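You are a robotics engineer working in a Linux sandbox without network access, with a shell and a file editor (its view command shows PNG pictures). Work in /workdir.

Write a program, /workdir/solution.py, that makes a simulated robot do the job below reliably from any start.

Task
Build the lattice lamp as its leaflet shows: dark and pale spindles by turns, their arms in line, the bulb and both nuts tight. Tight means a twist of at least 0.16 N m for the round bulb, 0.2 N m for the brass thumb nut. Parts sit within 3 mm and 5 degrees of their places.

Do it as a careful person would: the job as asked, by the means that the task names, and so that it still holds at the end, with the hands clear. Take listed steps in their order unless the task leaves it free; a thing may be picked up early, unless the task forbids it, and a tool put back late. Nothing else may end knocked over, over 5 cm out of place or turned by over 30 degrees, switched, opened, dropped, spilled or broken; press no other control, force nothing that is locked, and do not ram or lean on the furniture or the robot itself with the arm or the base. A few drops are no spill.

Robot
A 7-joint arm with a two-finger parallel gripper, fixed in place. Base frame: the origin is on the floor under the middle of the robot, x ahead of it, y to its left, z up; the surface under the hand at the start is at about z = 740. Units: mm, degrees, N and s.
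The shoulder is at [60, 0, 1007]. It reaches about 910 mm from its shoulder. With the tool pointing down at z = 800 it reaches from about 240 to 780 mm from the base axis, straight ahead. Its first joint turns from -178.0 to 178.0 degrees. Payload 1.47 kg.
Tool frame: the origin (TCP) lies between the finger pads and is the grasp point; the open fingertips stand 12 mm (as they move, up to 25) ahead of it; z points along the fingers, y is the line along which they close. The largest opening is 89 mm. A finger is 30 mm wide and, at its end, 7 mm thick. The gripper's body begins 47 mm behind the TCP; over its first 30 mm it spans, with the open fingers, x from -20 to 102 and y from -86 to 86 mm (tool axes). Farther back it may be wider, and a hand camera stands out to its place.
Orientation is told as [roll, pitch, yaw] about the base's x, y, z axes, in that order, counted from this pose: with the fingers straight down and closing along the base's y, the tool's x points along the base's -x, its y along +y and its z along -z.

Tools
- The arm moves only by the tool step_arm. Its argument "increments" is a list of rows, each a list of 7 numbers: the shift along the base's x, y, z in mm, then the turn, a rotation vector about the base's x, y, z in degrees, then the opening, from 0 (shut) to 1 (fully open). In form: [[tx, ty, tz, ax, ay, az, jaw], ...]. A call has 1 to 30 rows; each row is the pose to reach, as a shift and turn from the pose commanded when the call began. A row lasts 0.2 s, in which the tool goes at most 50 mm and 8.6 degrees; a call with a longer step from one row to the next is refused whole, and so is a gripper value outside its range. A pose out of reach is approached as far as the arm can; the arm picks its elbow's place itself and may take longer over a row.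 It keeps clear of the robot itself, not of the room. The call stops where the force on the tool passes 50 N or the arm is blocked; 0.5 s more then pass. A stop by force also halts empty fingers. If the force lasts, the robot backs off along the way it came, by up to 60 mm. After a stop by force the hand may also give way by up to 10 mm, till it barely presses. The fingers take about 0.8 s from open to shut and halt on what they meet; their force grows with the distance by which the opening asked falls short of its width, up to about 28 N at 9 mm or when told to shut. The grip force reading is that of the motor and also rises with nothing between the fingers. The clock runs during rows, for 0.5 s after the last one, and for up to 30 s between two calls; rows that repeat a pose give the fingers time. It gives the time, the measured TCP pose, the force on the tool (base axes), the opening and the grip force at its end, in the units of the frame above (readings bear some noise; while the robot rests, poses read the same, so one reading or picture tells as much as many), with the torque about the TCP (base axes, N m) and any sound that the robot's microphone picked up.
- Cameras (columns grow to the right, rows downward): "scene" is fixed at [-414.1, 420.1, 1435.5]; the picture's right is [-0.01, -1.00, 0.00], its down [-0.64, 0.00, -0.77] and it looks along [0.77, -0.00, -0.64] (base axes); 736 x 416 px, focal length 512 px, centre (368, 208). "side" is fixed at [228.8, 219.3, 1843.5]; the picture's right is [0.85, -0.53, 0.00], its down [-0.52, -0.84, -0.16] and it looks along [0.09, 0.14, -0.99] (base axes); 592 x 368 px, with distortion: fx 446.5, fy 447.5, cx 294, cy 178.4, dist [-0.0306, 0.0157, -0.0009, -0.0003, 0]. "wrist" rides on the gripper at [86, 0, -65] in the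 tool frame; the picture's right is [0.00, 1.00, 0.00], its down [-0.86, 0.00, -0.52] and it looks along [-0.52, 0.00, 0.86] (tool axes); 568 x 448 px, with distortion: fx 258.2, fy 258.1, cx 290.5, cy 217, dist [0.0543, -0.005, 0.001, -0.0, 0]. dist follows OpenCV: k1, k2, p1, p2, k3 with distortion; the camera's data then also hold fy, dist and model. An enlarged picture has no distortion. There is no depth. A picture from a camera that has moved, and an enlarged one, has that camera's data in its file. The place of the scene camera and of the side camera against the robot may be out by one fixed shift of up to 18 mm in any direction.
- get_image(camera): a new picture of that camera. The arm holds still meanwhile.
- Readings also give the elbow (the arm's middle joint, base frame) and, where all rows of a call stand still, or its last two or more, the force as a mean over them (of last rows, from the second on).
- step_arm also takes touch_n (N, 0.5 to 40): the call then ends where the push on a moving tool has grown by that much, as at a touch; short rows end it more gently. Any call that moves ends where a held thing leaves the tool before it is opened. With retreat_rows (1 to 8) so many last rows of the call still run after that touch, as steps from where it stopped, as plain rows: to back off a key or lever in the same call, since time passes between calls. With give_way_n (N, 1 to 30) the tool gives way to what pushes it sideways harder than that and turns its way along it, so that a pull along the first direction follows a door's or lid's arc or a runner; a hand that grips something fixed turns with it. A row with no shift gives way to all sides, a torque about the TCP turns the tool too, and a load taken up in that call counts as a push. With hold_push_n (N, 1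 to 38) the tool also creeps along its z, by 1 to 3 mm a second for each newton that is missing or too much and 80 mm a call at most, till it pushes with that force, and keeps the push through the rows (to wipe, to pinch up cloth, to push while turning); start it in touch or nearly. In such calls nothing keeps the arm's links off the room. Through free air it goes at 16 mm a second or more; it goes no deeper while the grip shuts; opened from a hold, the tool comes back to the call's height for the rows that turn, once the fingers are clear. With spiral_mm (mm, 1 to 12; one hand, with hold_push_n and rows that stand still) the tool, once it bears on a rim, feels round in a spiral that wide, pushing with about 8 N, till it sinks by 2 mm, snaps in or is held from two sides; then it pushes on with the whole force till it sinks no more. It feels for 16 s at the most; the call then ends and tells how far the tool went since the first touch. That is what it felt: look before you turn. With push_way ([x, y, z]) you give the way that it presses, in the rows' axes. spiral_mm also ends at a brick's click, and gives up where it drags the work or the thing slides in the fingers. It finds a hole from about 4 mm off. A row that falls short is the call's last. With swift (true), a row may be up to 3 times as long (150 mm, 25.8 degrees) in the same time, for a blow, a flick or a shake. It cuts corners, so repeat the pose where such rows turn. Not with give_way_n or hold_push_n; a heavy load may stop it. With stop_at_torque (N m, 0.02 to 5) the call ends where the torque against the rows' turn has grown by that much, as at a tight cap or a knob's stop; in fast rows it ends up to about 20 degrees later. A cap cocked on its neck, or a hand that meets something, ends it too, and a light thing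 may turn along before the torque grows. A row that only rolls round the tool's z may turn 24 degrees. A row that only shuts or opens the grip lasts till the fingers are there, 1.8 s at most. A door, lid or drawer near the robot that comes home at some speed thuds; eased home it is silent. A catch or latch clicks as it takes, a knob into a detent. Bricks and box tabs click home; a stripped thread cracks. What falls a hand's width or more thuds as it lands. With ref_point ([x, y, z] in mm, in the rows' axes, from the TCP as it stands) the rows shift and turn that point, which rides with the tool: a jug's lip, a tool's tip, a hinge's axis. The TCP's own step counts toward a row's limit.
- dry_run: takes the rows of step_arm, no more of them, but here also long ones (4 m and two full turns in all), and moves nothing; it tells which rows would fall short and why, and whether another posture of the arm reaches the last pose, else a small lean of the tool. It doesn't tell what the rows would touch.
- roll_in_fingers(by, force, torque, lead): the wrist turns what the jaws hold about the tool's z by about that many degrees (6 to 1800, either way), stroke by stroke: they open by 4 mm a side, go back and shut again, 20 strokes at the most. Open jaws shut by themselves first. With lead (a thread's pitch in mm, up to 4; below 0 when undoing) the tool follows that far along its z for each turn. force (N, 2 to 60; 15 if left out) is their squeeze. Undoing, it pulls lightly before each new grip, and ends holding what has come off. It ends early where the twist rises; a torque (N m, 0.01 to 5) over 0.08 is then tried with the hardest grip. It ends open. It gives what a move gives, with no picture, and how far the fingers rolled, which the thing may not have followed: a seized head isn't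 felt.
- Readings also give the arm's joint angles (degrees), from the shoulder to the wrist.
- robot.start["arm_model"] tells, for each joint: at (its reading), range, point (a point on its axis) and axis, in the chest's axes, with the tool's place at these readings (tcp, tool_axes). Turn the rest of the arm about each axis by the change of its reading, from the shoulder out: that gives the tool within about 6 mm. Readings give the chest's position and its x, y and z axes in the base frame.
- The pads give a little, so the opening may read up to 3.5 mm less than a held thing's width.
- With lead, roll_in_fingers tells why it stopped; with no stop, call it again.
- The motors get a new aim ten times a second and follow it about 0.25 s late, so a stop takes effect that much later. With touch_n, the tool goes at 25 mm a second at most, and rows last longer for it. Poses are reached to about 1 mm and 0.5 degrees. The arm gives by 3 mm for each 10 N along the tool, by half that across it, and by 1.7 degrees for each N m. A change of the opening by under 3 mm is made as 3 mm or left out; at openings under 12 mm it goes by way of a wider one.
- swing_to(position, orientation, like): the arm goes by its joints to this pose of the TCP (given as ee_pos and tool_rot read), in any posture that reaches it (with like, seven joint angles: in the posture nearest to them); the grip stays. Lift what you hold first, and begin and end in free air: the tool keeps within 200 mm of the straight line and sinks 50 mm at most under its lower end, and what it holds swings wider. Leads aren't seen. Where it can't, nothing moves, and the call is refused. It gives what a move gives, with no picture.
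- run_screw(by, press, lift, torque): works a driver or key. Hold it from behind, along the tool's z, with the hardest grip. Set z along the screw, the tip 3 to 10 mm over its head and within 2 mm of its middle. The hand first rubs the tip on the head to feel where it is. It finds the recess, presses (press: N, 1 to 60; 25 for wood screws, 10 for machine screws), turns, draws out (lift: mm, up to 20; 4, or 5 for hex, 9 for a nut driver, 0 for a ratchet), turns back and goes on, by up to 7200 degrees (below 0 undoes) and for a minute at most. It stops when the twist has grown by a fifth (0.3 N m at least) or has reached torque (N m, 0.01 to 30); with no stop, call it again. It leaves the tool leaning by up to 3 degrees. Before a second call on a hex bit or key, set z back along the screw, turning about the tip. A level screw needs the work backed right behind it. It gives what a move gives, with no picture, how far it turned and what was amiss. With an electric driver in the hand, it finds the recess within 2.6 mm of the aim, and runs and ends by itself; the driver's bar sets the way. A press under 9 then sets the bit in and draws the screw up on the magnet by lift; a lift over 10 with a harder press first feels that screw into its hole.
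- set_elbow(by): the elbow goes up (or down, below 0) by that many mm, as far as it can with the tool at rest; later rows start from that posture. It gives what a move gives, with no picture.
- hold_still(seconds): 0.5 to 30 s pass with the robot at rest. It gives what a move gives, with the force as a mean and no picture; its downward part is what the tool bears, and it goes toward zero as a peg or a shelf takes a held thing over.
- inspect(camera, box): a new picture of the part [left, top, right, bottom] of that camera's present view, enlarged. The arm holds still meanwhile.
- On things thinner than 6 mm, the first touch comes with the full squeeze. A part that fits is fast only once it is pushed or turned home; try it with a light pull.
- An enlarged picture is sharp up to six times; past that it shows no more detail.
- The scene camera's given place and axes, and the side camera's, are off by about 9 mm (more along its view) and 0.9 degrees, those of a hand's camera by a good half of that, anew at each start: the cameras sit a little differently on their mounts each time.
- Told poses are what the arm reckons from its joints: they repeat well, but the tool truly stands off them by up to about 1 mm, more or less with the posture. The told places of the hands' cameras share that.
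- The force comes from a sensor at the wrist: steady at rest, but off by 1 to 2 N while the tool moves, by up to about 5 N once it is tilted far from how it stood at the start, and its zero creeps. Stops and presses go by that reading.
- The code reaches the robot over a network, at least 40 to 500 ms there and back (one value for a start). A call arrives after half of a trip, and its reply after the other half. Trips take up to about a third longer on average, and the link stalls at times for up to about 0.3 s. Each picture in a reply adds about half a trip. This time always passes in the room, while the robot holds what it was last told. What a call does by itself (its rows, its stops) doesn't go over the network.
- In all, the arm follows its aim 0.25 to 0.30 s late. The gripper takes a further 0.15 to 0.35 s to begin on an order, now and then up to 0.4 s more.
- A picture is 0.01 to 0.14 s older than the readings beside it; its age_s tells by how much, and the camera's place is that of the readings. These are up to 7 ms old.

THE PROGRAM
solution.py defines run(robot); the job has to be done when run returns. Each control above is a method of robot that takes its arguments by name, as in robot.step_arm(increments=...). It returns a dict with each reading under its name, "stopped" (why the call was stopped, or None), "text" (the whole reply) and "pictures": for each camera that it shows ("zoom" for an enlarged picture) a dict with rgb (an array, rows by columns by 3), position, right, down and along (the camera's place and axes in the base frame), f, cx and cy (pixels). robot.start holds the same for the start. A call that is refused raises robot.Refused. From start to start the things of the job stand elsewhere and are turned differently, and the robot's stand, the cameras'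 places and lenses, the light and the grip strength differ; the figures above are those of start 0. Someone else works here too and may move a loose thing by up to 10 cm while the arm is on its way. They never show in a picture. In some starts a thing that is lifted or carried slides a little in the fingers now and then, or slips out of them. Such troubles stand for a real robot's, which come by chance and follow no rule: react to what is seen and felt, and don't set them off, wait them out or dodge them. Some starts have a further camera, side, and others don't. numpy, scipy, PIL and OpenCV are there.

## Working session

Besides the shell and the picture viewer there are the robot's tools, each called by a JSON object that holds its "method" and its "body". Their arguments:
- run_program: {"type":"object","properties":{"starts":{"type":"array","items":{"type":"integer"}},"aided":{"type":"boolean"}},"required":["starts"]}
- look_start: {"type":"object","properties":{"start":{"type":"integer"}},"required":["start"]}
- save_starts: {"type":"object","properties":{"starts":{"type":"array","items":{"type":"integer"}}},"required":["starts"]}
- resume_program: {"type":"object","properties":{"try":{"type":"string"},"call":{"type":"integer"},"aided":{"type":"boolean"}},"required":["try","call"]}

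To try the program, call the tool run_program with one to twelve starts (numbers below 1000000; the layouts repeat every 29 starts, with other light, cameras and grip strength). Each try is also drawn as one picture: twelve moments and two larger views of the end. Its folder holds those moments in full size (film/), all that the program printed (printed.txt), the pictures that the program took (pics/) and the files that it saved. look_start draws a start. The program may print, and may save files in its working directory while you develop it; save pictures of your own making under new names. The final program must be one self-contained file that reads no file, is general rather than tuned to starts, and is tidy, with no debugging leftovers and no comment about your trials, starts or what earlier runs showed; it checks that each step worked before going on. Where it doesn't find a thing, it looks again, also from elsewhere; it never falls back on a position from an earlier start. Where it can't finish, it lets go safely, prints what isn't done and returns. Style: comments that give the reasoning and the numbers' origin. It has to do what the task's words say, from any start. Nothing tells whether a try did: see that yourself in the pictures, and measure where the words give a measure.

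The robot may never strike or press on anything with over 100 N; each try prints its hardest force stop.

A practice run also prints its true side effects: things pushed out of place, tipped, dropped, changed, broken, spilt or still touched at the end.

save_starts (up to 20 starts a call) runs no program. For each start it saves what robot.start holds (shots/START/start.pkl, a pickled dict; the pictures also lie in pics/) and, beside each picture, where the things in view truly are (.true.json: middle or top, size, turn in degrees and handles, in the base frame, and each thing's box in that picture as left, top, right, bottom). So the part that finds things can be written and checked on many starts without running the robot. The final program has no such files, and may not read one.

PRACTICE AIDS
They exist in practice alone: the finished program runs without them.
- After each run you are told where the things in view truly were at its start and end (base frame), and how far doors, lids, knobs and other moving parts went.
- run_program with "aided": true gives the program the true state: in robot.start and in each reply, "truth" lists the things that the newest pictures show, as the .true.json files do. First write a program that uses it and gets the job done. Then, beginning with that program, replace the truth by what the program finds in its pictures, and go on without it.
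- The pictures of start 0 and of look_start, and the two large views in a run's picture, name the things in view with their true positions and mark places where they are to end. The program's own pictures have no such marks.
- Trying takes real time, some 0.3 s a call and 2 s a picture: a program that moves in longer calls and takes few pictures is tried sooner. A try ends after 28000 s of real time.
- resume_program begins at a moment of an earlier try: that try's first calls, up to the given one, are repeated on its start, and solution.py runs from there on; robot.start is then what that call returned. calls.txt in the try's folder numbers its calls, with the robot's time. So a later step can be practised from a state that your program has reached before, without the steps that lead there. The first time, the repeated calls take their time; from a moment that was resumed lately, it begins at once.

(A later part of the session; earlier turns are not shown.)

```bash
cd /workdir && cat src/45_grips.py src/60_plan.py
```

```text
# ---------------------------------------------------------------------------
# Ways to hold the parts, and the room that the hand needs.
# ---------------------------------------------------------------------------
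def hand_pose(place, heading, tilt=0.):
    """Tool pose with the camera's side toward the heading; a positive tilt lowers that side."""
    return shift(*place) @ turn('z', heading) @ turn('y', tilt) @ turn('x', 180.)


class Grip:
    """The tool's pose in a part's frame.

    The point lies on the pads, 'depth' behind the tips and 'aside' toward the camera.  A final grip
    is one that the part may be built in with; the others only serve to stand it up within reach."""
    rough = False

    def __init__(self, point, width, depth, tilt, heading=0., aside=0., cost=0., final=True, skew=0.):
        self.tool = (shift(*point) @ turn('x', skew) @ hand_pose((0, 0, 0), heading, tilt)
                     @ shift(-aside, 0., depth - fingertip(width)))
        self.point, self.width, self.tilt, self.final = point, width, tilt, final
        # The opening before and after.  The panel has little room in its slot, and needs more where the hand leans across it.
        self.gap = width + (10. if width > 6 else 4. if final else 16.)
        self.cost = cost + (tilt / 40.) ** 2 * .5 + abs(aside) / 16.


class RoughGrip(Grip):
    """A grip with the pads' very tips, which only serves to lift a fallen part out of a corner."""
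    rough = True

    def __init__(self, point, width, tilt, heading, aside, skew=0.):
        super().__init__(point, width, 4., tilt, heading, aside, final=False, skew=skew)
        self.gap, self.cost = width + 7., abs(aside) / 16.


def fitting_grips(kind, found):
    """Those of the grips in which only the pads touch the part."""
    return [grip for grip in found if SHAPES[kind].distance(apply(grip.tool, hand_points(0)[1])).min() > 5.
            and not (grip.rough and SHAPES[kind].distance(apply(grip.tool, hand_points(round(grip.width))[0])).min() < -.8)]


@functools.lru_cache(None)
def rough_grips(kind):
    """Lists of grips of about one width each: across any bulge from any side, by a long part's ends, and across a nut's rims."""
    bulges = {'post': (23.6, (31, 49, 60)), 'spindle': (16.6, (59, 69)), 'nut': (26., (7,)), 'bulb': (44.8, (BULB_WAIST,))}
    if kind.split()[-1] not in bulges:
        return []
    (width, heights), length, armed = bulges[kind.split()[-1]], 2 * SHAPES[kind].centre[2], 'spindle' in kind
    found = [[RoughGrip((0, 0, height), width, tilt, heading, aside) for height in heights for tilt in range(-180, 180, 15)
              for heading in (range(30, 151, 15) if armed else [0]) for aside in (-11, 0, 11)]]
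    if armed or kind == 'post':
        found.append([RoughGrip((0, 0, length / 2), length, tilt, 0., aside, 90.)
                      for tilt in (range(-60, 61, 15) if armed else [0]) for aside in (-11, -5, 0, 5, 11)])
    if kind == 'nut':
        chords = ((0., 7.5, 28.7, 25.), (-1.4, 9.2, 27.4, 42.), (-4.3, 12.3, 28.7, 59.), (0., 12.3, 24.7, 90.))
        found.append([RoughGrip((0, side * y, z), across, tilt, 0., 0., side * skew)
                      for y, z, across, skew in chords for side in (1, -1) for tilt in range(-180, 180, 15)])
    return [fitting_grips(kind, options) for options in found]


@functools.lru_cache(None)
def grips(kind):
    if 'spindle' in kind:
        # Flat on the block the pads fix the arms' line; on the top bead and collar they leave the heading free.
        found = [Grip((0, 0, 40), 17.5, 10, tilt) for tilt in range(-50, 51, 10)]
        found += [Grip((0, 0, 40), 17.5, 4, tilt, cost=.4) for tilt in range(-20, 21, 10)]
        found += [Grip((0, 0, 60), 16.6, 6, tilt, heading, np.clip(tilt / 3.5, -9, 9), .5, False)
                  for tilt in (-45, -30, -15, 15, 30, 45) for heading in range(30, 151, 15)]
        found += [Grip((0, 0, 64), 16.6, 4, tilt, 90, -np.sign(tilt) * aside, 1., False)
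                  for tilt, aside in ((60, 8), (-60, 8), (75, 6), (-75, 6), (90, 0), (-90, 0))]
    elif kind == 'post':
        found = [Grip((0, 0, 44), 23.6, 16, tilt) for tilt in range(-60, 61, 10)]
        found += [Grip((0, 0, 51), 23.6, 6, tilt, aside=-np.sign(tilt) * 8, cost=.5) for tilt in (-75, -60, -45, 45, 60, 75)]
    elif kind == 'bulb':
        # At a tilt near -53 the globe hides the cap from the camera.
        found = [Grip((0, 0, BULB_WAIST), 44.8, 12, tilt, cost=2.5 * (abs(tilt + 53) < 25), final=tilt == 0)
                 for tilt in range(-120, 121, 12)]
        found += [Grip((0, 0, BULB_WAIST), 44.8, 8, tilt, cost=3., final=False, skew=skew)
                  for tilt in range(-135, 136, 15) for skew in (-28, 28)]
    elif kind == 'nut':
        found = [Grip((0, 0, 7), 26., 4.5, tilt, cost=1.5 * abs(tilt)) for tilt in (0, -1.5, 1.5, -3, 3)]
        found += [Grip((0, 0, 9), 26., 3, tilt, aside=np.sign(tilt) * 8, final=False) for tilt in (-30, 30)]
        found += [Grip((0, 0, 9), 26., 3, side * tilt, final=False) for tilt in (66, 72, 114, 120) for side in (1, -1)]
    elif kind == 'panel':
        # Behind the top rail the fingers only have room upright, between the crest and a nut.  There the
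        # camera stands out beyond the panel's end and sees its foot.
        found = [Grip((70, 0, 143.5), 3., 6, 0)]
        found += [Grip((x, 0, 138), 3., 11, tilt, cost=abs(x - 30) / 150, final=False)
                  for x in (-76, -40, 0, 40, 76) for tilt in range(-75, 76, 15)]
    else:
        found = [Grip((x, 0, 3 + 16 * np.sin(np.radians(abs(tilt)))), 28., 0, tilt, cost=abs(x) / 30)
                 for x in range(-60, 61, 15) for tilt in range(-30, 31, 15)]
    return fitting_grips(kind, found)


@functools.lru_cache(None)
def symmetries(kind):
    """The moves after which a part looks and fits as before."""
    turns = [turn('z', angle) for angle in range(0, 360, 15 if kind in ('post', 'bulb', 'nut') else 180)]
    if kind == 'post' or 'spindle' in kind:
        middle = shift(*SHAPES[kind].centre)
        turns += [middle @ turn('y', 180.) @ inverse(middle) @ T for T in turns]
    return np.array(turns)


@functools.lru_cache(None)
def hand_points(opening):
    """Points on the fingers, and on the rest of the hand up to the wrist, in the tool's frame."""
    wrist = Lathe([(50, -295), (50, -185)])
    return tuple(thinned(np.vstack([apply(solid.at, solid.skin(step)) for solid in solids]), .8 * step)
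                 for solids, step in ((finger_boxes(opening), 4.5), (HAND_BODY + [wrist], 8.)))


class Relief:
    """The height of whatever stands on the table, widened by a few margins.

    Nothing is taken to be hollow underneath, so a pose that is clear can be left straight up."""
    CELL = 1.25
    MARGINS = (2., 4., 8., 15.)

    def __init__(self, things):
        P = np.vstack([apply(thing.pose, thing.shape.skin) for thing in things])
        self.corner = P[:, :2].min(axis=0) - 30.
        cells = ((P[:, :2] - self.corner) / self.CELL).astype(int)
        heights = np.zeros(cells.max(axis=0) + 24, np.int16)
        np.maximum.at(heights, tuple(cells.T), np.round(10 * (P[:, 2] - TABLE)).astype(np.int16))
        self.maps = [cv2.dilate(heights, cv2.getStructuringElement(cv2.MORPH_ELLIPSE, (2 * round(m / self.CELL) + 1,) * 2))
                     for m in self.MARGINS]

    def room(self, poses, points):
        """For each pose, the widest margin that the points keep; 0 where they touch."""
        poses = np.asarray(poses, np.float32)
        room = np.zeros(len(poses))
        for first in range(0, len(poses), 200):
            T = poses[first:first + 200]
            x, y, z = (T[:, :3, :3] @ points.T.astype(np.float32) + T[:, :3, 3:]).transpose(1, 0, 2)
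            rows, columns = (np.clip((v - np.float32(c)) / self.CELL, 0, n - 1).astype(np.int32)
                             for v, c, n in zip((x, y), self.corner, self.maps[0].shape))
            cells = rows * self.maps[0].shape[1] + columns
            for margin, heights in zip(self.MARGINS, self.maps):
                over = (z - heights.ravel()[cells] / np.float32(10)).min(axis=1) - TABLE
                room[first:first + 200][over > margin / 2] = margin
        return room

    def crowding(self, poses, points):
        """A cost for each pose that grows as its margin shrinks."""
        room = self.room(poses, points)
        return np.where(room > 0, 6. / np.maximum(room, 1.) - .4, np.inf)


# ---------------------------------------------------------------------------
# Choosing grips and ways.
# ---------------------------------------------------------------------------
class Hitch(Exception):
    """A step did not go as expected, at the hand or else at the given spot."""

    def __init__(self, text, spot=None):
        super().__init__(text)
        self.spot = spot


REGRASP = 4.    # the cost of standing a part up and taking it anew
CEILING = TABLE + 440.      # from here the held panel clears the finished lamp
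Plan = collections.namedtuple('Plan', 'cost thing grip source goal base final')
Way = collections.namedtuple('Way', 'cost legs')


class Planner:
    """Rates tool poses by the arm's reach and the hand's room."""

    def __init__(self, arm, table):
        self.arm, self.table = arm, table
        self.failures = collections.Counter()       # added costs of the grips that went wrong on a thing

    def costs(self, relief, tools, gap, rise):
        """For tool poses that are come to from so far above."""
        cost = np.maximum(self.arm.strain(tools), self.arm.strain(shift(z=rise) @ tools))
        fingers, body = hand_points(round(gap) - 2)
        wrist, forearm = self.arm.posture(tools)[:2]
        ball = np.vstack([circle(70., -20., 25.)[0], circle(45., -60., 25.)[0]])
        at_wrist = np.tile(np.eye(4), (len(tools), 1, 1))
        at_wrist[:, :3, 3] = wrist
        for poses, points, weight in ((tools, fingers, .5), (tools, body, 1.5), (at_wrist, ball, 1.5)):
            open_ = np.isfinite(cost)
            cost[open_] += weight * relief.crowding(poses[open_], points)
        return cost

    def turning(self, tools):
        """Of poses that are much alike, the one with the least turn from the hand's present pose wins."""
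        return .06 * (3 - (tools[..., :3, :3] * self.arm.pose[:3, :3]).sum(axis=(-1, -2)))

    def rate(self, relief, kind, pose, options, rise, skews=(0.,)):
        """For each grip its least cost on a part at this pose, and the part's pose as the grip would have it.

        That is one of its symmetric poses, or one that is a little skew: the pads square a loose part."""
        pivots = [shift(*grip.point) if kind == 'panel' else grip.tool @ shift(z=fingertip(grip.width)) for grip in options]
        holds = np.array([[pivot @ turn('x', skew) @ inverse(pivot) @ grip.tool for skew in skews]
                          for grip, pivot in zip(options, pivots)])
        tools = ((pose @ symmetries(kind))[:, None] @ holds[:, None]).reshape(len(options), -1, 4, 4)
        cost = self.costs(relief, tools.reshape(-1, 4, 4), max(grip.gap for grip in options), rise)
        cost = cost.reshape(len(options), -1) + np.where(tools[..., 2, 2] < -.2, 0., np.inf)
        cost += .5 * (np.degrees(np.arccos(np.clip(-tools[..., 2, 2], -1, 1))) / 50.) ** 2
        cost += self.turning(tools) + np.resize(np.abs(skews) / 2., cost.shape[1])
        return cost.min(axis=1), np.array([T[k] @ inverse(grip.tool) for T, k, grip in zip(tools, cost.argmin(axis=1), options)])

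    def easiest(self, tools, gap, ends=None):
        """The index of the best one among these poses of the empty hand, if any has room.

        At their ends, where given, only the hand's body needs room: the fingers may reach in under a rail."""
        relief, tools = Relief(self.table.things), np.array(tools)
        cost = self.costs(relief, tools, gap, 0.) + self.turning(tools)
        if ends:
            cost += relief.crowding(ends, hand_points(0)[1]) + self.arm.strain(np.array(ends))
        return cost.argmin() if np.isfinite(cost.min()) else None

    def has_room(self, thing, tool, gap):
        relief = Relief(self.table.others(thing))
        return all(relief.room([tool], points)[0] > 0 for points in hand_points(round(gap) - 4))

    def detour(self, thing, spot):
        """The arm works best at 470 mm from its first joint."""
        return abs(np.linalg.norm((spot - self.arm.shoulder)[:2]) - 470) + .3 * np.linalg.norm(spot - thing.centre)

    def open_spots(self, thing, relief, radius):
        """Points of the table that are bare for so far round and away from its edge."""
        spots = grid(700., 35.) + [*self.arm.shoulder[:2], TABLE]
        spots = spots[self.table.on_top(spots) > thing.shape.radius + 40]
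        disc = np.vstack([circle(r, 9., 12.)[0] for r in spaced(0., radius, 12.)])
        return list(spots[relief.room([shift(*p) for p in spots], disc) >= 15])

    def stations(self, thing, relief, bare=False):
        """Places where a part can be stood up and taken anew, each with a cost, its base and a list of poses."""
        table, holes = self.table, []
        if 'spindle' in thing.kind:
            holes = [(rack, apply(rack.pose, [x, 0, 20 - TENON])) for rack in table.all('rack') for x in RACK_HOLES]
        elif thing.kind == 'bulb':
            holes = [(holder, apply(holder.pose, [0, 0, HOLDER_FLOOR])) for holder in table.all('holder')]
        elif thing.kind == 'panel' and not bare:
            return [(0., stand, [stand.pose @ shift(z=STAND_FLOOR)]) for stand in table.all('stand')]
        holes = [(base, p) for base, p in holes if not bare
                 and all(other.shape.distance(apply(inverse(other.pose), p + 18 * UP)) > 12 for other in table.others(thing, base))]
        spots = [(None, p) for p in self.open_spots(thing, relief, min(thing.shape.solids[0].half[0], 25.) + 25)]

        def fitting(base, p):
            if thing.kind == 'bulb' and not base:
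                return [shift(*p) @ attitude for attitude in resting('bulb')[1][::2]]
            if thing.kind == 'nut' and thing.lean > 45:
                # The fingers can't turn a lying nut upright on the table; within 50 degrees of that it falls onto its foot.
                lean = 36. if thing.lean < 110 else 85.
                return [shift(*p + 13. * np.sin(np.radians(lean)) * UP) @ turn('z', yaw) @ turn('y', lean)
                        for yaw in range(0, 360, 30)]
            turns = range(0, 180, 15) if len(symmetries(thing.kind)) < 24 else (0,)
            poses = np.array([shift(*p) @ turn('z', yaw) for yaw in turns])
            if thing.shape.radius > 100:
                poses = poses[relief.room(shift(z=9.) @ poses, thing.shape.skin) >= 15]
            return list(poses)

        # On the bare table a spindle stands on a tenon 7 mm across and the bulb only lies, so holes go first.
        found = []
        for extra, places in ((0., holes), (4. * thing.kind.endswith(('spindle', 'bulb')), spots)):
            stations = ((extra, base, fitting(base, p)) for base, p in sorted(places, key=lambda place: self.detour(thing, place[1])))
            found += itertools.islice((station for station in stations if station[2]), 3)
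        return found

    def plan(self, thing, goal, base, rise, begun=None):
        """The best way to get the thing to the goal: at once, or else first to a station.

        A grip that is begun is kept against what one step of margin can cost."""
        relief = Relief(self.table.others(thing))
        options = grips(thing.kind)
        own = np.array([grip.cost + self.failures[thing, grip] - 2.5 * (grip is begun) for grip in options])
        # A panel far out is only reached by a hand that leans across it.  That tips its stand, so it is held inexactly.
        skews = np.arange(-30., 31., 5.) if thing.kind == 'panel' else (0., 5., -5.)
        take, sources = self.rate(relief, thing.kind, thing.pose, options, 50., skews)
        tipped = (thing.kind == 'panel') & (sources[:, 2, 2] < np.cos(np.radians(5.)))
        put, goals = np.full(len(options), np.inf), np.zeros_like(sources)
        final = np.flatnonzero([grip.final for grip in options])
        put[final], goals[final] = self.rate(relief, thing.kind, goal, [options[k] for k in final], rise)
        direct = np.where(tipped, np.inf, own + take + put)
        k = direct.argmin()
        best = Plan(direct[k], thing, options[k], sources[k], goals[k], base, True)
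        first, second = (np.argsort(own + cost)[:count] for cost, count in ((take, 10), (put, 4)))
        least = REGRASP + (own + take).min() + (own + put).min()
        for extra, station, poses in self.stations(thing, relief, thing.kind == 'panel') if least < best.cost else ():
            for pose in poses if least + extra < best.cost else ():
                via, places = self.rate(relief, thing.kind, pose, [options[k] for k in np.r_[first, second]], 50.)
                down, on = (own + take)[first] + via[:len(first)], (own + put)[second] + via[len(first):]
                onward = (own + put).min() if thing.kind == 'nut' and thing.lean > 45 else on.min()
                cost, k = REGRASP + extra + down.min() + onward, first[down.argmin()]
                if cost < best.cost:
                    best = Plan(cost, thing, options[k], sources[k], places[down.argmin()], station, False)
        return best

    def rescue(self, thing, relief, begun=None):
        """The best way to lift a fallen part out of a corner and lay it in the open."""
        best = Plan(np.inf, thing, *[None] * 4, False)
        for options in rough_grips(thing.kind):
            cost, sources = self.rate(relief, thing.kind, thing.pose, options, 50.)
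            cost += [grip.cost + self.failures[thing, grip] - 2.5 * (grip is begun) for grip in options]
            k = cost.argmin()
            best = best._replace(cost=cost[k], grip=options[k], source=sources[k]) if cost[k] < best.cost else best
        return best

    def stroke(self, thing):
        """A plan with no grip: the poses of the shut fingertips between which they draw a fallen part out of a corner."""
        best = Plan(np.inf, thing, *[None] * 4, False)
        if thing.upright and thing.pose[2, 3] > TABLE + 3.:     # it stands in something
            return best
        others, skin, fingers = self.table.others(thing), apply(thing.pose, thing.shape.skin), hand_points(0)[0]
        leans = [turn('z', side) @ turn('y', lean) @ hand_pose((0, 0, 0), heading)
                 for side in range(0, 360, 30) for lean in (10, 25, 40, 55) for heading in range(0, 360, 45)]
        leans = np.array([shift(*-min(apply(T, fingers[fingers[:, 2] > fingertip(0.) - 1.]), key=lambda p: p[2])) @ T for T in leans])
        tops = [max(skin[np.linalg.norm((skin - mark)[:, :2], axis=1) < 4.], key=lambda p: p[2])
                for mark in apply(thing.pose, np.outer([1., .5, 1.5], thing.shape.centre))]
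        relief, tools = Relief(others), np.vstack([shift(*top) @ leans for top in tops])
        start = self.costs(relief, tools, 2., 30.) + 2 * (1 + tools[:, 2, 2]) + (np.arange(len(tools)) >= len(leans))
        tools, start = tools[start.argsort()[:100]], np.sort(start)[:100]
        for way in np.vstack([circle(30., 0., 12.)[0], circle(50., 0., 20.)[0]]):
            path = skin + np.linspace(0, 1, 5)[1:, None, None] * way
            blocked = sum((other.shape.distance(apply(inverse(other.pose), path.reshape(-1, 3))) < -1.).mean() for other in others
                          if np.linalg.norm(other.centre - thing.centre) < other.shape.radius + thing.shape.radius + 50.)
            cost = start + 40. * blocked + sum(self.costs(relief, shift(*share * way) @ tools, 2., 30.) for share in (.5, 1.)) / 2
            there = Thing(thing.kind, shift(*way) @ thing.pose)
            if cost.min() < best.cost and self.table.on_top(there.centre[None]) > 40.:
                cost += min(self.rescue(there, relief).cost, 10.)
                if cost.min() < best.cost:
                    best = best._replace(cost=cost.min(), source=tools[cost.argmin()], goal=shift(*way) @ tools[cost.argmin()])
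        return best

    def lay_out(self, thing, in_hand, gap):
        """A tool pose for laying the held part on the open table, where it has room to roll; the hand may lean less than now."""
        relief, tool = Relief(self.table.others(thing)), thing.pose @ inverse(in_hand)
        righting = np.r_[0, 0, 0, unit(np.cross(tool[:3, 2], -UP)) * np.radians(angle_between(tool[:3, 2], -UP))]
        lowest = np.vstack([apply(in_hand, thing.shape.skin), hand_points(round(gap))[0] + [0, 0, 2.5]])     # the tips stay clear
        tools, shares = [], np.repeat([0., .3, .6, 1.], 12)
        for share, yaw in zip(shares, itertools.cycle(range(0, 360, 30))):
            T = turn('z', yaw) @ twist(share * righting) @ shift(*-thing.centre) @ tool
            tools.append(shift(z=-apply(T, lowest)[:, 2].min()) @ T)
        for radius in thing.shape.radius + np.array([55., 35., 15.]):
            for spot in sorted(self.open_spots(thing, relief, radius), key=lambda spot: self.detour(thing, spot))[:12]:
                there = shift(*spot) @ tools
                cost = self.costs(relief, shift(z=8.) @ there, gap, 50.) + self.turning(there) + shares
                if cost.min() < 6.:
                    return there[cost.argmin()]
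        raise Hitch('there is no room to lay the part down')

    def aside(self, thing, grip):
        """The best way to stand the held part down."""
        relief, plans = Relief(self.table.others(thing)), []
        for extra, station, poses in self.stations(thing, relief):
            for pose in poses:
                cost, goal = self.rate(relief, thing.kind, pose, [grip], 50.)
                plans.append(Plan(extra + cost[0], thing, grip, None, goal[0], station, False))
        return min(plans, key=lambda plan: plan.cost, default=None)

    def footing(self, panel, holds):
        """A pose on the bare table in which the panel can be held by each of these grips."""
        relief = Relief(self.table.others(panel))
        poses = np.array([pose @ flip for _, _, station in self.stations(panel, relief, True)
                          for pose in station for flip in symmetries('panel')])
        cost = sum(self.costs(relief, poses @ grip.tool, grip.gap, 50.) for grip in holds)
        return poses[(cost + self.turning(poses @ holds[0].tool)).argmin()]

    def vantages(self, spot, distance, count):
        """Tool poses from which the camera looks down at a spot on a slant, from sides far apart."""
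        sides = np.arange(0., 360., 15.)
        eyes = [shift(*spot) @ turn('z', side) @ turn('y', slant) @ shift(z=distance) @ turn('x', 180.) @ turn('z', roll)
                for side in sides for slant in (45., 35.) for roll in range(0, 360, 30)]
        tools = np.array(eyes) @ inverse(self.arm.camera.mount)
        cost = self.costs(Relief(self.table.things), tools, FULL_OPENING, 0.) + 2 * (1 + tools[:, 2, 2])
        cost += np.maximum(self.arm.shoulder[0] - 100. - tools[:, 0, 3], 0.) / 20.      # behind itself the robot may block the arm
        cost, tools = cost.reshape(len(sides), -1), tools.reshape(len(sides), -1, 4, 4)
        chosen, least = [], cost.min(axis=1)
        while len(chosen) < count and np.isfinite(least.min()):
            chosen.append(least.argmin())
            apart = np.abs(wrap(sides - sides[chosen[-1]]))
            least = least + np.where(apart < 20, np.inf, 60. / np.maximum(apart, 1.))
        outward = bearing(spot - self.arm.shoulder)
        return [tools[k, cost[k].argmin()] for k in sorted(chosen, key=lambda k: (sides[k] - outward) % 360)]

    def within_reach(self, poses):
        """The poses, drawn toward the first joint where they are too far out."""
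        poses = np.array(poses)
        for _ in range(80):
            far = self.arm.posture(poses)[2] > SPAN
            poses[far, :2, 3] -= 3. * unit(poses[far, :2, 3] - self.arm.shoulder[:2])
        return list(poses)

    def way(self, target, held=None):
        """Legs from here to the target; each lists its poses, and whether the way to them is narrow."""
        arm, relief = self.arm, Relief(self.table.others(held))
        points = np.vstack(hand_points(round(arm.opening)))
        if held:
            points = np.vstack([points, thinned(apply(inverse(arm.pose) @ held.pose, held.shape.skin), 4.)])

        def at(height, pose):
            return pose if height is None else shift(z=height - pose[2, 3]) @ pose

        def rated(start, *legs):
            legs = [self.within_reach(leg) for leg in legs[:-1]] + [self.within_reach(legs[-1])[:-1] + legs[-1][-1:]]
            poses = [start] + sum(legs, [])
            rows = [np.minimum(relief.crowding(arm.line(p, q, 11.), points), 6.) for p, q in zip(poses, poses[1:])]
            narrow = (row.max() > 1. for row in rows)
            return Way(sum((row + 2. * row ** 3).sum() for row in rows), [list(zip(leg, narrow)) for leg in legs])

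        def overhead(end):
            """Up, round the first joint and down; a longer way clears any small part that may have been moved into it."""
            far = np.linalg.norm((end - arm.pose)[:2, 3]) > 60.
            floor = far * (TABLE + 100. - min((points @ T[2, :3]).min() for T in (arm.pose, end)))
            ways, level = [], max(arm.pose[2, 3], end[2, 3], floor)
            direct = [None] * bool(min(arm.pose[2, 3], end[2, 3]) > floor)
            for height in direct + list(np.arange(level, max(level + 1, CEILING), 20.)):
                a, b = at(height, arm.pose), at(height, end)
                cost, legs = rated(arm.pose, arm.line(arm.pose, a), arm.arc(a, b), arm.line(b, end))
                ways.append(Way(cost + .1 * len(ways), legs))
                if cost < .1:
                    break
            return min(ways, key=lambda way: way.cost)

        def low():
            """The lower and slower a part is carried, the less far it bounces and rolls should it slip."""
            poses = np.array([arm.pose] + arm.arc(arm.pose, target, 20.))
            heights = TABLE + 100. - (points @ poses[:, 2, :3].T).min(axis=0)
            heights[[0, -1]] = np.maximum(heights, poses[:, 2, 3])[[0, -1]]
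            for _ in range(20):
                heights += 15. * (relief.room(list(map(at, heights, poses)), points) < relief.MARGINS[-1])
            apart = np.abs(np.subtract.outer(*[np.arange(len(poses))] * 2))
            poses = list(map(at, (heights - 30. * np.maximum(apart - 1, 0)).max(axis=1), poses))
            return rated(arm.pose, arm.line(arm.pose, poses[0]), poses[1:], arm.line(poses[-1], target))

        best = overhead(target)
        if held and held.kind != 'panel' and np.linalg.norm((target - arm.pose)[:2, 3]) > 60.:
            way = low()
            best = way if way.cost < best.cost + 2. else best
        if best.cost < 12. or arm.posture(at(CEILING, target))[2] < SPAN:
            return best.legs
        # The arm can't reach high enough to come straight down, and is least exact when stretched out.
        # So a level stretch from one side is tried.
        best = best._replace(cost=best.cost + 5.)
        gates = [at(height, target @ turn('z', angle) @ shift(230.) @ turn('z', -angle))
                 for height in np.arange(target[2, 3], CEILING, 30.) for angle in range(0, 360, 30)]
        endings = [(rated(gate, arm.line(gate, at(gate[2, 3], target)), arm.line(at(gate[2, 3], target), target)), gate)
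                   for gate in gates if arm.posture(gate)[2] < SPAN]
        for ending, gate in sorted(endings, key=lambda pair: pair[0].cost)[:3]:
            approach = overhead(gate)
            best = min(best, Way(approach.cost + ending.cost, approach.legs + ending.legs), key=lambda way: way.cost)
        return best.legs
```

```bash
cd /workdir && cat src/40_search.py; cat dev/dv.py dev/off.py
```

```text
# ---------------------------------------------------------------------------
# Finding things: colours that agree across many pictures give guesses, edges decide.
# ---------------------------------------------------------------------------
class Mosaic:
    """The pictures' colours, projected onto level planes and averaged."""
    CELL = 3.

    def __init__(self, views, middle, reach):
        self.views = [(view, view.unhidden()) for view in views]
        self.middle, self.corner = np.r_[middle[:2], TABLE], np.asarray(middle[:2]) - reach
        self.count = int(2 * reach / self.CELL)
        self.layers = {}

    def places(self, rows, columns):
        return self.corner + self.CELL * np.stack([columns, rows], -1)

    def cells_in(self, corners):
        cells = ((np.asarray(corners)[:, :2] - self.corner) / self.CELL).astype(np.int32)
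        return cv2.fillConvexPoly(np.zeros((self.count,) * 2, np.uint8), cv2.convexHull(cells), 1) > 0

    def layer(self, colour, height):
        """The chance of the colour in each cell at this height over the table."""
        height = 6 * round(height / 6)
        if (colour, height) not in self.layers:
            total = np.zeros((self.count, self.count, 2), np.float32)
            for view, mask in self.views:
                back = inverse(view.pose)
                plane = np.c_[self.CELL * back[:3, :2], apply(back, [*self.corner, TABLE + height])]
                lens = np.array([[view.f, 0, view.middle[0]], [0, view.f, view.middle[1]], [0, 0, 1]])
                # Slanting rays count less, and those near the horizon not at all.
                ys, xs = np.ogrid[:mask.shape[0], :mask.shape[1]]
                x, y = np.float32((xs - view.middle[0]) / view.f), np.float32((ys - view.middle[1]) / view.f)
                down = -view.pose[2, :3].astype(np.float32)
                weight = mask * np.maximum((down[0] * x + down[1] * y + down[2]) / np.sqrt(1 + x * x + y * y) - .35, 0)
                total += cv2.warpPerspective(np.dstack([view.colour(colour) * weight, weight]), lens @ plane,
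                                             total.shape[:2], flags=cv2.INTER_LINEAR | cv2.WARP_INVERSE_MAP)
            self.layers[colour, height] = np.pad(total[..., 0] / (total[..., 1] + .05), 90)
        return self.layers[colour, height]

    def mean(self, colour, P):
        """For each cell, the colour's mean over points given from that cell of the table."""
        total = np.zeros((self.count, self.count), np.float32)
        for x, y, z in P:
            row, column = 90 + round(y / self.CELL), 90 + round(x / self.CELL)
            total += self.layer(colour, z)[row:row + self.count, column:column + self.count]
        return total / len(P)

    def perches(self, kind, things, allowed):
        """Where a fallen part may lie, on or against anything: for each attitude, the places of its centre.

        Over each cell of its colour it is let down until it touches; a long part rests where no other lean brings it lower."""
        shape, long = SHAPES[kind], kind not in ('bulb', 'nut')
        ground = np.zeros((self.count + 180,) * 2, np.float32)
        P = np.vstack([apply(thing.pose, thing.shape.skin) for thing in things]) - [*self.corner, TABLE]
        P = P[P[:, 2] < 50.]        # what is higher may overhang
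        cells = np.clip(np.round(P[:, :2] / self.CELL).astype(int) + 90, 0, len(ground) - 1)
        np.maximum.at(ground, (cells[:, 1], cells[:, 0]), P[:, 2])
        ground = ndimage.grey_closing(ground, 3).ravel()
        coloured = np.max([self.layer(shape.solids[0].colour, height) for height in range(12, 61, 12)], axis=0) > .45
        rows, columns = np.nonzero(coloured & np.pad(allowed, 90))
        for yaw in range(0, 180 if long else 360, 15):
            attitudes = [tipped(kind, yaw, lean) for lean in (np.arange(-90., 90., 7.5) if long else range(0, 181, 15))]
            heights = []
            for attitude in attitudes:
                P = apply(attitude, shape.skin)
                P = P[P[:, 2].argsort()]
                steps, lowest = np.unique(np.round(P[:, :2] / self.CELL).astype(int) @ [1, len(coloured)], return_index=True)
                heights.append((ground[(rows * len(coloured) + columns)[:, None] + steps] - np.float32(P[lowest, 2])).max(axis=1))
            rests = (heights < ndimage.minimum_filter1d(heights, 3, axis=0, mode='wrap') + .3) | (not long)
            for attitude, height, rest in zip(attitudes, heights, rests & (np.array(heights) < 56.)):
                if rest.any():
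                    yield attitude, np.c_[self.places(rows[rest] - 90, columns[rest] - 90), TABLE + height[rest]]

    def guesses(self, kind, attitudes, allowed):
        """The likeliest poses: the thing's colours are there, and its main colour is not beside it."""
        main = SHAPES[kind].solids[0].colour
        best, which = np.zeros(allowed.shape, np.float32), np.zeros(allowed.shape, int)
        for k, attitude in enumerate(attitudes):
            inside, beside = probes(SHAPES[kind], attitude)
            score = sum((1. if colour == main else .4) * self.mean(colour, P) for colour, P in inside.items())
            score -= .8 * self.mean(main, beside)
            which[score > best] = k
            best = np.maximum(best, score)
        best *= allowed
        apart = 2 * int(SHAPES[kind].radius / 12) + 5
        peaks = np.argwhere((best == ndimage.maximum_filter(best, apart)) & (best > min(.3, .6 * best.max())))
        peaks = sorted(map(tuple, peaks), key=lambda cell: -best[cell])
        return [(shift(*self.places(*cell), TABLE) @ attitudes[which[cell]], best[cell]) for cell in peaks]


def probes(shape, pose):
    """Points well inside each material of a shape, and points level with the main one's beside it."""
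    step = np.clip(shape.radius / 6, 6., 30.)
    inside = {}
    for solid in shape.solids:
        core = np.maximum(solid.half - 3., 0.) * ([0, 0, 1] if isinstance(solid, Lathe) else 1)
        P = np.stack(np.meshgrid(*[spaced(-h, h, step) for h in core]), -1).reshape(-1, 3)
        if isinstance(solid, Box) and solid.half[2] < 12:
            P[:, 2] = solid.half[2]
        inside.setdefault(solid.colour, []).append(apply(pose @ solid.at, P))
    main = shape.solids[0]
    start, ways = inside[main.colour][0], circle(1., 0., 1.)[0]
    walk = start[:, None, None] + ways[:, None] * np.arange(4., 36., 3.)[:, None]
    sides = ConvexHull(apply(pose @ main.at, main.skin(step))[:, :2]).equations
    out = (walk[..., :2] @ sides[:, :2].T + sides[:, 2]).max(axis=-1) > 4.5
    beside = np.take_along_axis(walk, out.argmax(axis=2)[..., None, None], 2)[out.any(axis=2)][:, 0]
    return {colour: thinned(np.vstack(P), step) for colour, P in inside.items()}, thinned(beside, 1.5 * step)


def tipped(kind, yaw, lean):
    """A pose about the thing's centre; a lying spindle has its arms level."""
    return turn('z', yaw) @ turn('y', lean) @ shift(*-SHAPES[kind].centre) @ turn('z', 90. * ('spindle' in kind))


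def resting(kind):
    """Usual ways in which a thing rests; each is a list of poses about its centre's place on the table."""
    def lying(lean, height, turns=360):
        return [shift(z=height) @ tipped(kind, yaw, lean) for yaw in range(0, turns, 15)]

    if 'spindle' in kind:
        return [[shift(z=5)], lying(90, 9, 180) + lying(72, 20) + lying(90, 29, 180)]
    if kind == 'post':
        return [[shift(z=5)], lying(90, 12, 180) + lying(74, 20) + lying(60, 26) + lying(90, 31, 180)]
    if kind == 'bulb':
        return [[shift(z=HOLDER_FLOOR)], lying(70, 18)]
    if kind == 'nut':
        return [[np.eye(4)], lying(90, 13) + lying(132, 10.5)]
    return [[turn('z', yaw) @ shift(*-SHAPES[kind].centre[:2])
             for yaw in range(0, 360 if kind in ('plinth', 'leaflet') else 180, 4)]]


def laid_flat(thing):
    """For a thing that lies about flat on the table, the pose in which it lies quite flat."""
    lean, height, leeway = (70.4, 17.9, 12.) if thing.kind == 'bulb' else (90., thing.shape.solids[0].half[0], 6.)
    rise = TABLE + height - thing.centre[2]
    propped = 'spindle' in thing.kind and abs(thing.pose[2, 0]) > .2        # by one of its arms
    if abs(thing.lean - lean) < leeway and abs(rise) < leeway * 2 / 3 and not propped:
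        return moved(thing, np.r_[0, 0, rise, unit(np.cross(UP, thing.pose[:3, 2])) * np.radians(lean - thing.lean)])
    return None


def nearest_views(views, thing, count=7):
    """The pictures that show most of the thing, and from nearest."""
    marks = apply(thing.pose, thing.shape.skin[::max(1, len(thing.shape.skin) // 20)])
    worth = [view.clear(marks, ()).mean() * view.f / np.linalg.norm(view.pose[:3, 3] - thing.centre) for view in views]
    return [views[k] for k in np.argsort(worth)[::-1][:count] if worth[k] > 0]


def overlap(a, b):
    """Whether two things reach into each other, further than a tenon into its hole."""
    if np.linalg.norm(a.centre - b.centre) > a.shape.radius + b.shape.radius:
        return False
    return any((q.shape.distance(apply(inverse(q.pose) @ p.pose, p.shape.skin)) < 0).mean() > .2
               for p, q in ((a, b), (b, a)))


LEVEL = doubt([8, 8, .3, .1, .1, 6])        # for a thing that rests on something level
FREE = doubt([6, 6, 4, 12, 12, 12])
THERE = .39     # from several sides, a thing shows over half of its edges and an empty place under 0.3


class Table:
    """What is known of the things on the table."""

    def __init__(self, camera):
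        self.camera = camera
        self.things = []
        self.plinth = None
        self.outline = None
        self.rejected = []      # what the last search took for a missing thing, but could not bear out
        self.refuted = []       # what a close look showed not to be there

    def all(self, kind):
        return [thing for thing in self.things if thing.kind == kind]

    def loose(self, kind):
        return [thing for thing in self.all(kind) if not thing.place]

    def missing(self, kind):
        return KIT[kind] - len(self.all(kind))

    def others(self, *these):
        return [thing for thing in self.things if thing not in these]

    def landmarks(self, *but):
        """The things whose edges are plain and whose poses are well known."""
        return [thing for thing in self.others(*but) if thing.kind not in ('panel', 'stand', 'holder', 'leaflet')]

    def over_plinth(self, point, margin=0.):
        return (np.abs(apply(inverse(self.plinth.pose), point)[:2]) < self.plinth.shape.solids[0].half[:2] + margin).all()

    def hints(self, kinds):
        """A few spots, well apart, where a missing thing of these kinds may be."""
        spots = []
        for thing in self.rejected:
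            if thing.kind in kinds and self.missing(thing.kind) and not any(overlap(thing, other) for other in self.things):
                spots += [thing.centre] * all(np.linalg.norm(thing.centre - spot) > 80. for spot in spots)
        return spots[:3]

    def find_plinth(self, views, middle):
        """The plinth is the largest dark thing; seen from several sides it also shows how the camera sits."""
        self.camera.balance(views)
        mosaic = Mosaic(views, middle, 700.)
        tried = []
        for pose, _ in mosaic.guesses('plinth', resting('plinth')[0], np.ones((mosaic.count,) * 2))[:3]:
            for flip in (0, 180):
                self.camera.error, plinth = np.eye(4), Thing('plinth', pose @ turn('z', flip))
                near = nearest_views(views, plinth, 14)
                self.camera.calibrate([(plinth, near, (), doubt([20, 20, .5, .05, .05, 6]))],
                                      np.repeat([14, 10, 7, 5, 3, 2, 1], 3))
                tried.append((match(plinth, near, ())[0], self.camera.error, plinth))
            if max(trial[0] for trial in tried) > .6:
                break
        score, self.camera.error, plinth = max(tried, key=lambda trial: trial[0], default=(0, np.eye(4), None))
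        self.plinth = plinth if score > .45 else None
        return score

    def calibrate(self, views, finger_views):
        """The fingers fix where the camera sits, things far apart on the table fix where it points."""
        sightings = [(thing, nearest_views(views, thing, 14), self.others(thing), doubt([20, 20, .5, .05, .05, 6]))
                     for thing in self.things if thing.kind in ('plinth', 'middle rail', 'top rail', 'rack')]
        self.camera.calibrate(sightings + finger_sightings(finger_views), (2, 2, 1.5, 1.5, 1, 1, .7, .5, .4, .3))

    def on_top(self, points):
        """How far inside the table's edge the points are."""
        return np.array([cv2.pointPolygonTest(self.outline, (float(x), float(y)), True) for x, y in points[:, :2]])

    def seat(self, thing):
        """Put an upright thing down on what is under it, or into the hole there."""
        height = 0.
        for base in self.things:
            x, y, z = apply(inverse(base.pose), thing.pose[:3, 3])
            half = base.shape.solids[0].half
            if base is self.plinth and abs(x) < half[0] and abs(y - ROW) < 14. and z > 28.:
                height = z      # it stands somewhere in the lattice
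            elif base.kind in ('rack', 'pegs', 'holder', 'plinth') and abs(x) < half[0] and abs(y) < half[1]:
                height = 2 * half[2]
                if base.kind == 'rack' and 'spindle' in thing.kind:
                    height -= TENON
        height = {'panel': STAND_FLOOR, 'bulb': HOLDER_FLOOR}.get(thing.kind, height)      # these stand in a groove or hole only
        thing.pose = shift(*thing.pose[:2, 3], TABLE + height) @ turn('z', bearing(thing.pose[:3, 0]))

    def settle(self, thing, views, reach, leans=()):
        """Fit a thing whose place is known to within the reach; tells how well its edges then agree."""
        others, views = self.others(thing), nearest_views(views, thing)
        upright = thing.upright
        turns = (0,) if upright else (-10, 0, 10)
        if upright and 'spindle' in thing.kind:
            turns = range(0, 180, 15)
        elif thing.shape.radius > 100 and reach > 10:
            turns = range(-12, 13, 3)
        if upright:
            self.seat(thing)
        poses = [moved(thing, np.radians([0, 0, 0, 0, 0, yaw])) for yaw in turns]
        poses += [shift(*thing.centre[:2], TABLE) @ pose for pose in leans
                  if abs(unit(pose[:2, 2]) @ unit(thing.pose[:2, 2])) > .95]
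        best_of(thing, poses, grid(reach, max(1.5, reach / 7)), views, others, max(1.2, reach / 7))
        if upright:
            self.seat(thing)
        slacks = (6, 4) * (reach > 10) + (3, 2, 1.5, 1, .7, .5)
        fit(thing, views, others, LEVEL if upright and thing.kind != 'panel' else FREE, slacks)
        if 'spindle' in thing.kind and not upright:
            rolls = [thing.pose @ turn('z', roll) for roll in range(0, 180, 10)]
            best_of(thing, rolls, np.outer(range(-2, 5), UP), views, others, 1.)
            fit(thing, views, others, FREE, (1.5, 1., .7, .5))
< truncated lines 268-281 >
...  fit(spindle, views, others, LEVEL, (1., .7, .5, .4, .3))

    def find_lean(self, panel, views, most):
        """A groove lets the panel lean by some degrees either way, and a fit may take one face's edges for the other's."""
        others, foot = self.others(panel), shift(*panel.pose[:3, 3]) @ turn('z', bearing(panel.pose[:3, 0]))
        trials = [Thing('panel', foot @ turn('x', lean)) for lean in np.arange(-most, most + 1., 1.75)]
        for trial in trials:
            fit(trial, views, others, FREE, (2., 1.5, 1., .7, .4, .3))
        panel.pose = max(trials, key=lambda trial: match(trial, views, others)[0]).pose

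    def find_wedged(self, spindle, views):
        """Fit a spindle that may stand askew in its hole; tells if the pictures show one."""
        others, collar = self.others(spindle), spindle.pose @ shift(z=TENON)
        poses = [shift(z=lean / 7.) @ collar @ turn('z', side) @ turn('y', lean) @ turn('z', yaw - side) @ shift(z=-TENON)
                 for lean in (7, 14, 21) for side in range(0, 360, 15) for yaw in (-30, 0, 30)]
        best_of(spindle, poses, np.zeros((1, 3)), views, others, 1.5)
        return self.settle(spindle, views, 1.5) > .5

    def find_edge(self, mosaic):
        """The table is the rectangle round the larger patches of its colour."""
        top = ndimage.binary_opening(mosaic.layer('table', 0)[90:-90, 90:-90] > .7, iterations=4)
        labels = ndimage.label(top)[0]
        areas = np.bincount(labels[top])
        cells = np.argwhere(np.isin(labels, np.flatnonzero(areas > .1 * areas.max())))
        self.outline = cv2.boxPoints(cv2.minAreaRect(mosaic.places(*cells.T).astype(np.float32)))

    def credible(self, thing, edges, score, close):
        """Real things score over 0.05 from afar and show half of their edges from close by."""
        if not self.missing(thing.kind) or any(overlap(thing, other) for other in self.things):
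            return False
        doubted = any(other.kind == thing.kind and overlap(thing, other) for other in self.refuted)
        return score > .05 and (edges > .47 if close else not doubted)

    def recognise(self, views, middle, reach):
        """Look within the reach of a point for whatever of the kit is not known."""
        mosaic, close = Mosaic(views, middle, reach), reach < 300.
        if self.outline is None:
            self.find_edge(mosaic)
        self.rejected = []
        for kinds in (('leaflet', 'top rail', 'middle rail', 'rack', 'pegs'), ('panel', 'holder'),
                      ('bulb', 'nut', 'post', 'dark spindle', 'pale spindle')):
            finders = [self.trials] + [self.fallen] * (close and 'bulb' in kinds)
            trials = [trial for kind in kinds if self.missing(kind) for finder in finders for trial in finder(kind, mosaic, views)]
            for score, edges, thing in sorted(trials, key=lambda trial: -trial[0]):
                if self.credible(thing, edges, score, close):
                    if 'spindle' in thing.kind and thing.upright:
                        self.find_arms(thing, nearest_views(views, thing))
                    self.things.append(thing)
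                else:
                    self.rejected.append(thing)
        # What the panel and the bulb stand in is largely hidden by them.
        for kind, base, turns in (('panel', 'stand', [0]), ('bulb', 'holder', range(0, 180, 6))):
            for thing in self.all(kind):
                known = [other for other in self.all(base) if np.linalg.norm((other.pose - thing.pose)[:2, 3]) < 15.]
                if thing.lean < 20 and not known and not self.over_plinth(thing.centre):
                    under = Thing(base, shift(*thing.pose[:2, 3], TABLE) @ turn('z', bearing(thing.pose[:3, 0])))
                    best_of(under, [under.pose @ turn('z', yaw) for yaw in turns], np.zeros((1, 3)),
                            nearest_views(views, under), self.things, 2.)
                    self.things = self.others(*self.all(base)) + [under]

    def allowed(self, kind, mosaic):
        """The cells in which to look."""
        allowed = ndimage.binary_dilation(mosaic.cells_in(self.outline), iterations=3)
        allowed &= np.linalg.norm(mosaic.places(*np.indices(allowed.shape)), axis=-1) < 1020.      # the arm's reach
        for leaflet in self.all('leaflet'):     # its drawings would pass for parts, its corners for the bulb
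            rim = 35 * (kind == 'bulb')
            allowed &= ~mosaic.cells_in(apply(leaflet.pose, [[x, y, 0] for x in (-210 - rim, 210 + rim) for y in (-rim, 400)]))
        return allowed

    def trials(self, kind, mosaic, views):
        """Things of this kind where its colours are, each with a score from its colours and edges."""
        for attitudes in resting(kind):
            guesses = ((Thing(kind, pose), colour) for pose, colour in mosaic.guesses(kind, attitudes, self.allowed(kind, mosaic)))
            free = (guess for guess in guesses if not any(overlap(guess[0], other) for other in self.things))
            for thing, colour in itertools.islice(free, 2 * KIT[kind] + 2):
                reach = {'leaflet': 36., 'panel': 28.}.get(kind, 6.)
                edges = self.settle(thing, views, reach, attitudes if thing.lean > 20 else ())
                yield edges * edges * colour, edges, thing

    def fallen(self, kind, mosaic, views):
        """Like the trials, for a part in any pose: it lies where there are edges that no known thing explains."""
        shape, found, tried = SHAPES[kind], [], []
        fields = [view.unexplained(self.things) for view in views[-5:]]
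        for attitude, centres in mosaic.perches(kind, self.things, self.allowed(kind, mosaic)):
            score, count = 0., 20.
            for view, field in zip(views[-5:], fields):
                X, normal = view.outline(shape, shift(*mosaic.middle) @ attitude, gap=9.)
                X, normal = X[::len(X) // 45 + 1], normal[::len(X) // 45 + 1]
                seen = sample(field, view.project(X - mosaic.middle + centres[:, None])[0])
                score += (seen * np.c_[doubled(normal), np.full(len(X), .3)]).sum(axis=(1, 2))
                count += len(X)
            found += [(score[k] / np.sqrt(count), shift(*centres[k]) @ attitude) for k in np.argsort(score)[-30:]]
        for _, pose in sorted(found, key=lambda pair: -pair[0]):
            thing = Thing(kind, pose)
            if len(tried) < 2 * self.missing(kind) + 4 and sum(np.linalg.norm(thing.centre - at) < 20. for at in tried) < 3:
                tried.append(thing.centre)
                edges = self.settle(thing, views, 3.)
                yield edges * edges * self.tint(thing, views), edges, thing

    def tint(self, thing, views):
        """How much of the thing shows its main colour."""
        colour = thing.shape.solids[0].colour
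        core = apply(thing.pose, probes(thing.shape, np.eye(4))[0][colour])
        seen = [sample(view.colour(colour)[..., None], view.project(core[view.clear(core, self.things)])[0]) for view in views]
        return np.vstack(seen + [[0.]]).mean()

    def review(self, views, middle, reach):
        """Forget the loose things that are gone from their places, and look for all that is missing."""
        gone = []
        for thing in self.others(self.plinth):
            if not thing.place and thing.kind in KIT and np.linalg.norm((thing.centre - middle)[:2]) < reach:
                share, count = match(thing, nearest_views(views, thing), self.others(thing))
                gone += [thing] * bool(count > 60 and share < THERE)
        self.things = self.others(*gone)
        self.recognise(views, middle, reach + 100.)
        for thing in gone:      # what is only in the way is safer kept than forgotten
            self.things += [thing] * (thing.kind not in PARTS and self.missing(thing.kind) > 0)

    def follow_plinth(self, views):
        """Fit the plinth anew, and look for it in its surroundings if it has been moved."""
        plinth, near = self.plinth, nearest_views(views, self.plinth, 10)
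        if self.refit(plinth, near, LEVEL, (4, 3, 2, 1, .7, .5))[0] > .45:
            return
        mosaic = Mosaic(views, plinth.centre, 300.)
        for pose, _ in mosaic.guesses('plinth', resting('plinth')[0], np.ones((mosaic.count,) * 2))[:2]:
            found = Thing('plinth', pose @ turn('z', 180. * (pose[:3, 0] @ plinth.pose[:3, 0] < 0)))
            fit(found, near, (), doubt([20, 20, .3, .1, .1, 6]), np.repeat([14, 10, 7, 5, 3, 2, 1], 2))
            if match(found, near, ())[0] > match(plinth, near, ())[0] + .1:
                self.move(plinth, found.pose)

    def move(self, base, pose):
        """What is built on the plinth goes with it."""
        change = pose @ inverse(base.pose)
        for thing in self.things:
            if thing is base or base is self.plinth and thing.place:
                thing.pose = change @ thing.pose

    def refit(self, base, views, stiffness, slacks=(2., 1.2, .7, .4, .3)):
        """Fit the plinth or a thing that carries others; tells how well its edges then agree."""
        near, afield, others = Thing(base.kind, base.pose), Thing(base.kind, base.pose), self.others(base)
        best_of(afield, [base.pose], grid(4., 1.), views, others, .8)
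        for seen in (near, afield):
            fit(seen, views, others, stiffness, slacks)
        # A search may gain 20 edge points by chance; one that undoes a wrong fit gains 60.
        self.move(base, (afield if evidence(afield, views, others) > evidence(near, views, others) + 32. else near).pose)
        return match(base, views, others)
import sys, glob, pickle, time, json
sys.path.insert(0,'/workdir/dev')
from PIL import Image
import functools
for _f in sorted(glob.glob('/workdir/src/*.py')): exec(compile(open(_f).read(),_f,'exec'))
if 'finger_screen' not in globals():
    @functools.lru_cache(None)
    def finger_screen(w): return Shape(*[Box((-17,17),sorted((s*(w/2-1),s*(w/2+14))),(-45,27)) for s in (1,-1)])
    SHAPES={}
_C=Camera
def Camera():
    c=_C.__new__(_C); c.mount=shift(86,0,-65)@turn('z',90)@turn('x',-31.13); c.error=np.eye(4); c.table_tone=np.array([5.05,.03,.12],np.float32); return c
def oldview(p,cam):
    T=np.eye(4); T[:3,:3]=p['R']; T[:3,3]=p['p']; return View(p,T,p['width'],cam)
def overlay(view,things,others=(),s=2,crop=True,gamma=.7,pad=12):
    im=cv2.resize((255*(view.rgb/255.)**gamma).astype('uint8'),None,fx=s,fy=s,interpolation=cv2.INTER_CUBIC); al=[]
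    for t in things:
        X,n=view.outline(t.shape,t.pose,[o for o in others if o is not t]); uv=(view.project(X)[0]+.5)*s-.5; al.append(uv)
        for u in uv: cv2.circle(im,(int(round(u[0])),int(round(u[1]))),1 if s>1.5 else 0,(0,255,255),-1)
    if crop and sum(map(len,al)):
        al=np.vstack(al); lo=np.maximum(al.min(0)-pad*s,0).astype(int); hi=(al.max(0)+pad*s).astype(int); im=im[lo[1]:hi[1],lo[0]:hi[0]]
    return im
def hs(ims):
    h=max(i.shape[0] for i in ims); return np.hstack([np.pad(i,((0,h-i.shape[0]),(0,2),(0,0))) for i in ims])
def vs(ims):
    w=max(i.shape[1] for i in ims); return np.vstack([np.pad(i,((0,2),(0,w-i.shape[1]),(0,0))) for i in ims])
def sv(im,n='m'): Image.fromarray(im).save(f'/workdir/v/{n}.png')
def show(T): return np.r_[T[:3,3].round(1), Rotation.from_matrix(T[:3,:3]).as_euler('xyz',degrees=True).round(2)].tolist()
def tune(build,dims,thing,views,others=(),steps=(1.,.5,.25,.1),fixed=(),refit=None):
    "coordinate search of dims on a sharp edge score"
    def score():
        thing.shape=SHAPES[thing.kind]=build(**dims); tot=0;n=0
        for v in views:
            X,nn=v.outline(thing.shape,thing.pose,others,gap=3.)
            if len(X)<3: continue
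            o,s,sg=v.nearest_edges(X,nn,slack); tot+=(s*(np.exp(-.5*(o/sg)**2)-.4)).sum()
        return tot
    for st in steps:
        slack=max(st*.9,.25)
        for rep in range(2):
            for k in dims:
                if k in fixed: continue
                x=dims[k]; c=[]
                for d in (-1,-.5,0,.5,1):
                    dims[k]=x+d*st; c.append((score(),-abs(d),dims[k]))
                dims[k]=round(max(c)[2],3)
            score()
            if refit: refit(slack)
    return dims
np.set_printoptions(suppress=True,precision=2,linewidth=170)
def onz(v,uv,z):
    r=v.ray(np.array(uv,float)); e=v.pose[:3,3]; return e+r*(z-e[2])/r[2]
def tri(*pairs):
    A=np.zeros((3,3));b=np.zeros(3)
    for v,uv in pairs:
        r=unit(v.ray(np.array(uv,float))); M=np.eye(3)-np.outer(r,r); A+=M; b+=M@v.pose[:3,3]
    return np.linalg.solve(A,b)
def truth(s):
    tr=json.load(open(f'/workdir/shots/{s}/pics/000_scene.true.json')); return tr if isinstance(tr,list) else tr['things']
STARTS=(1,2,4,8,10,13,14,17,18,19)
def loadworld(s):
    L=pickle.load(open(f'/workdir/runs/007_start{s}/log.pkl','rb')); cam=Camera(); th,ol,cam.error,cam.table_tone=pickle.load(open(f'/workdir/dev/world{s}.pkl','rb'))
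    tb=Table(cam); tb.things=[Thing(*x) for x in th]; tb.plinth=tb.things[0]; tb.outline=ol
    return tb,[oldview(p,cam) for p in L[:20]]
def loadview(run,n,cam=None):
    d=pickle.load(open(sorted(glob.glob(f'/workdir/runs/*{run}'))[-1]+f'/v/{n}.pkl','rb'))
    if cam is None: cam=Camera(); cam.error=d['error']; cam.mount=d.get('mount',cam.mount); cam.table_tone=d['tone']
    if d['pic']['rgb'].ndim<3: d['pic']['rgb']=cv2.imdecode(d['pic']['rgb'],1)
    v=View(d['pic'],d['tool'],d['opening'],cam); v.d=d
    v.things=[Thing(k,T) for k,T,b in d['things']]
    for t,x in zip(v.things,d['things']): t.place=x[2][0] if isinstance(x[2],tuple) else x[2]
    v.held=None if d['held'] is None else v.things[d['held']]
    return v
def loadside(run,n):
    p=pickle.load(open(sorted(glob.glob(f'/workdir/runs/*{run}'))[-1]+f'/v/{n}s.pkl','rb')); return View(p,shift(0,0,5000),50,Camera())
exec(open('/workdir/dev/dv.py').read())
class FA(Arm):
    def __init__(s,cam): s.shoulder=np.array([60,0,1007.]); s.joints=np.zeros(7); s.pose=hand_pose((400,100,1080),90); s.camera=cam; s.opening=40.
def world(s):
    cam=Camera(); th,ol,cam.error,cam.table_tone=pickle.load(open(f'/workdir/dev/world{s}.pkl','rb'))
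    tb=Table(cam); tb.things=[Thing(*x) for x in th]; tb.plinth=tb.things[0]; tb.outline=ol
    b=Builder.__new__(Builder); b.arm=FA(cam); b.table=tb; b.planner=Planner(b.arm,tb); b.held=None; b.read_leaflet(); return b
def prebuild(b,upto='panel'):
    for p in b.places:
        if p.name==upto: return p
        L=b.table.loose(p.kind)
        if not L: L=[Thing(p.kind,np.eye(4))]; b.table.things+=L
        L[0].pose=b.goal(p)[1]; L[0].place=p.name
def ckworld(run,n):
    d=pickle.load(open(glob.glob(f'/workdir/runs/*{run}')[-1]+f'/ck/{n}.pkl','rb')); cam=Camera(); cam.error=d['error']; cam.mount=d['mount']
    tb=Table(cam); tb.outline=d['outline']
    for k,T,p in d['things']: t=Thing(k,T); t.place=p; tb.things.append(t)
    tb.plinth=tb.things[0]
    b=Builder.__new__(Builder); b.arm=FA(cam); b.table=tb; b.planner=Planner(b.arm,tb); b.held=None; b.read_leaflet(); return b
```

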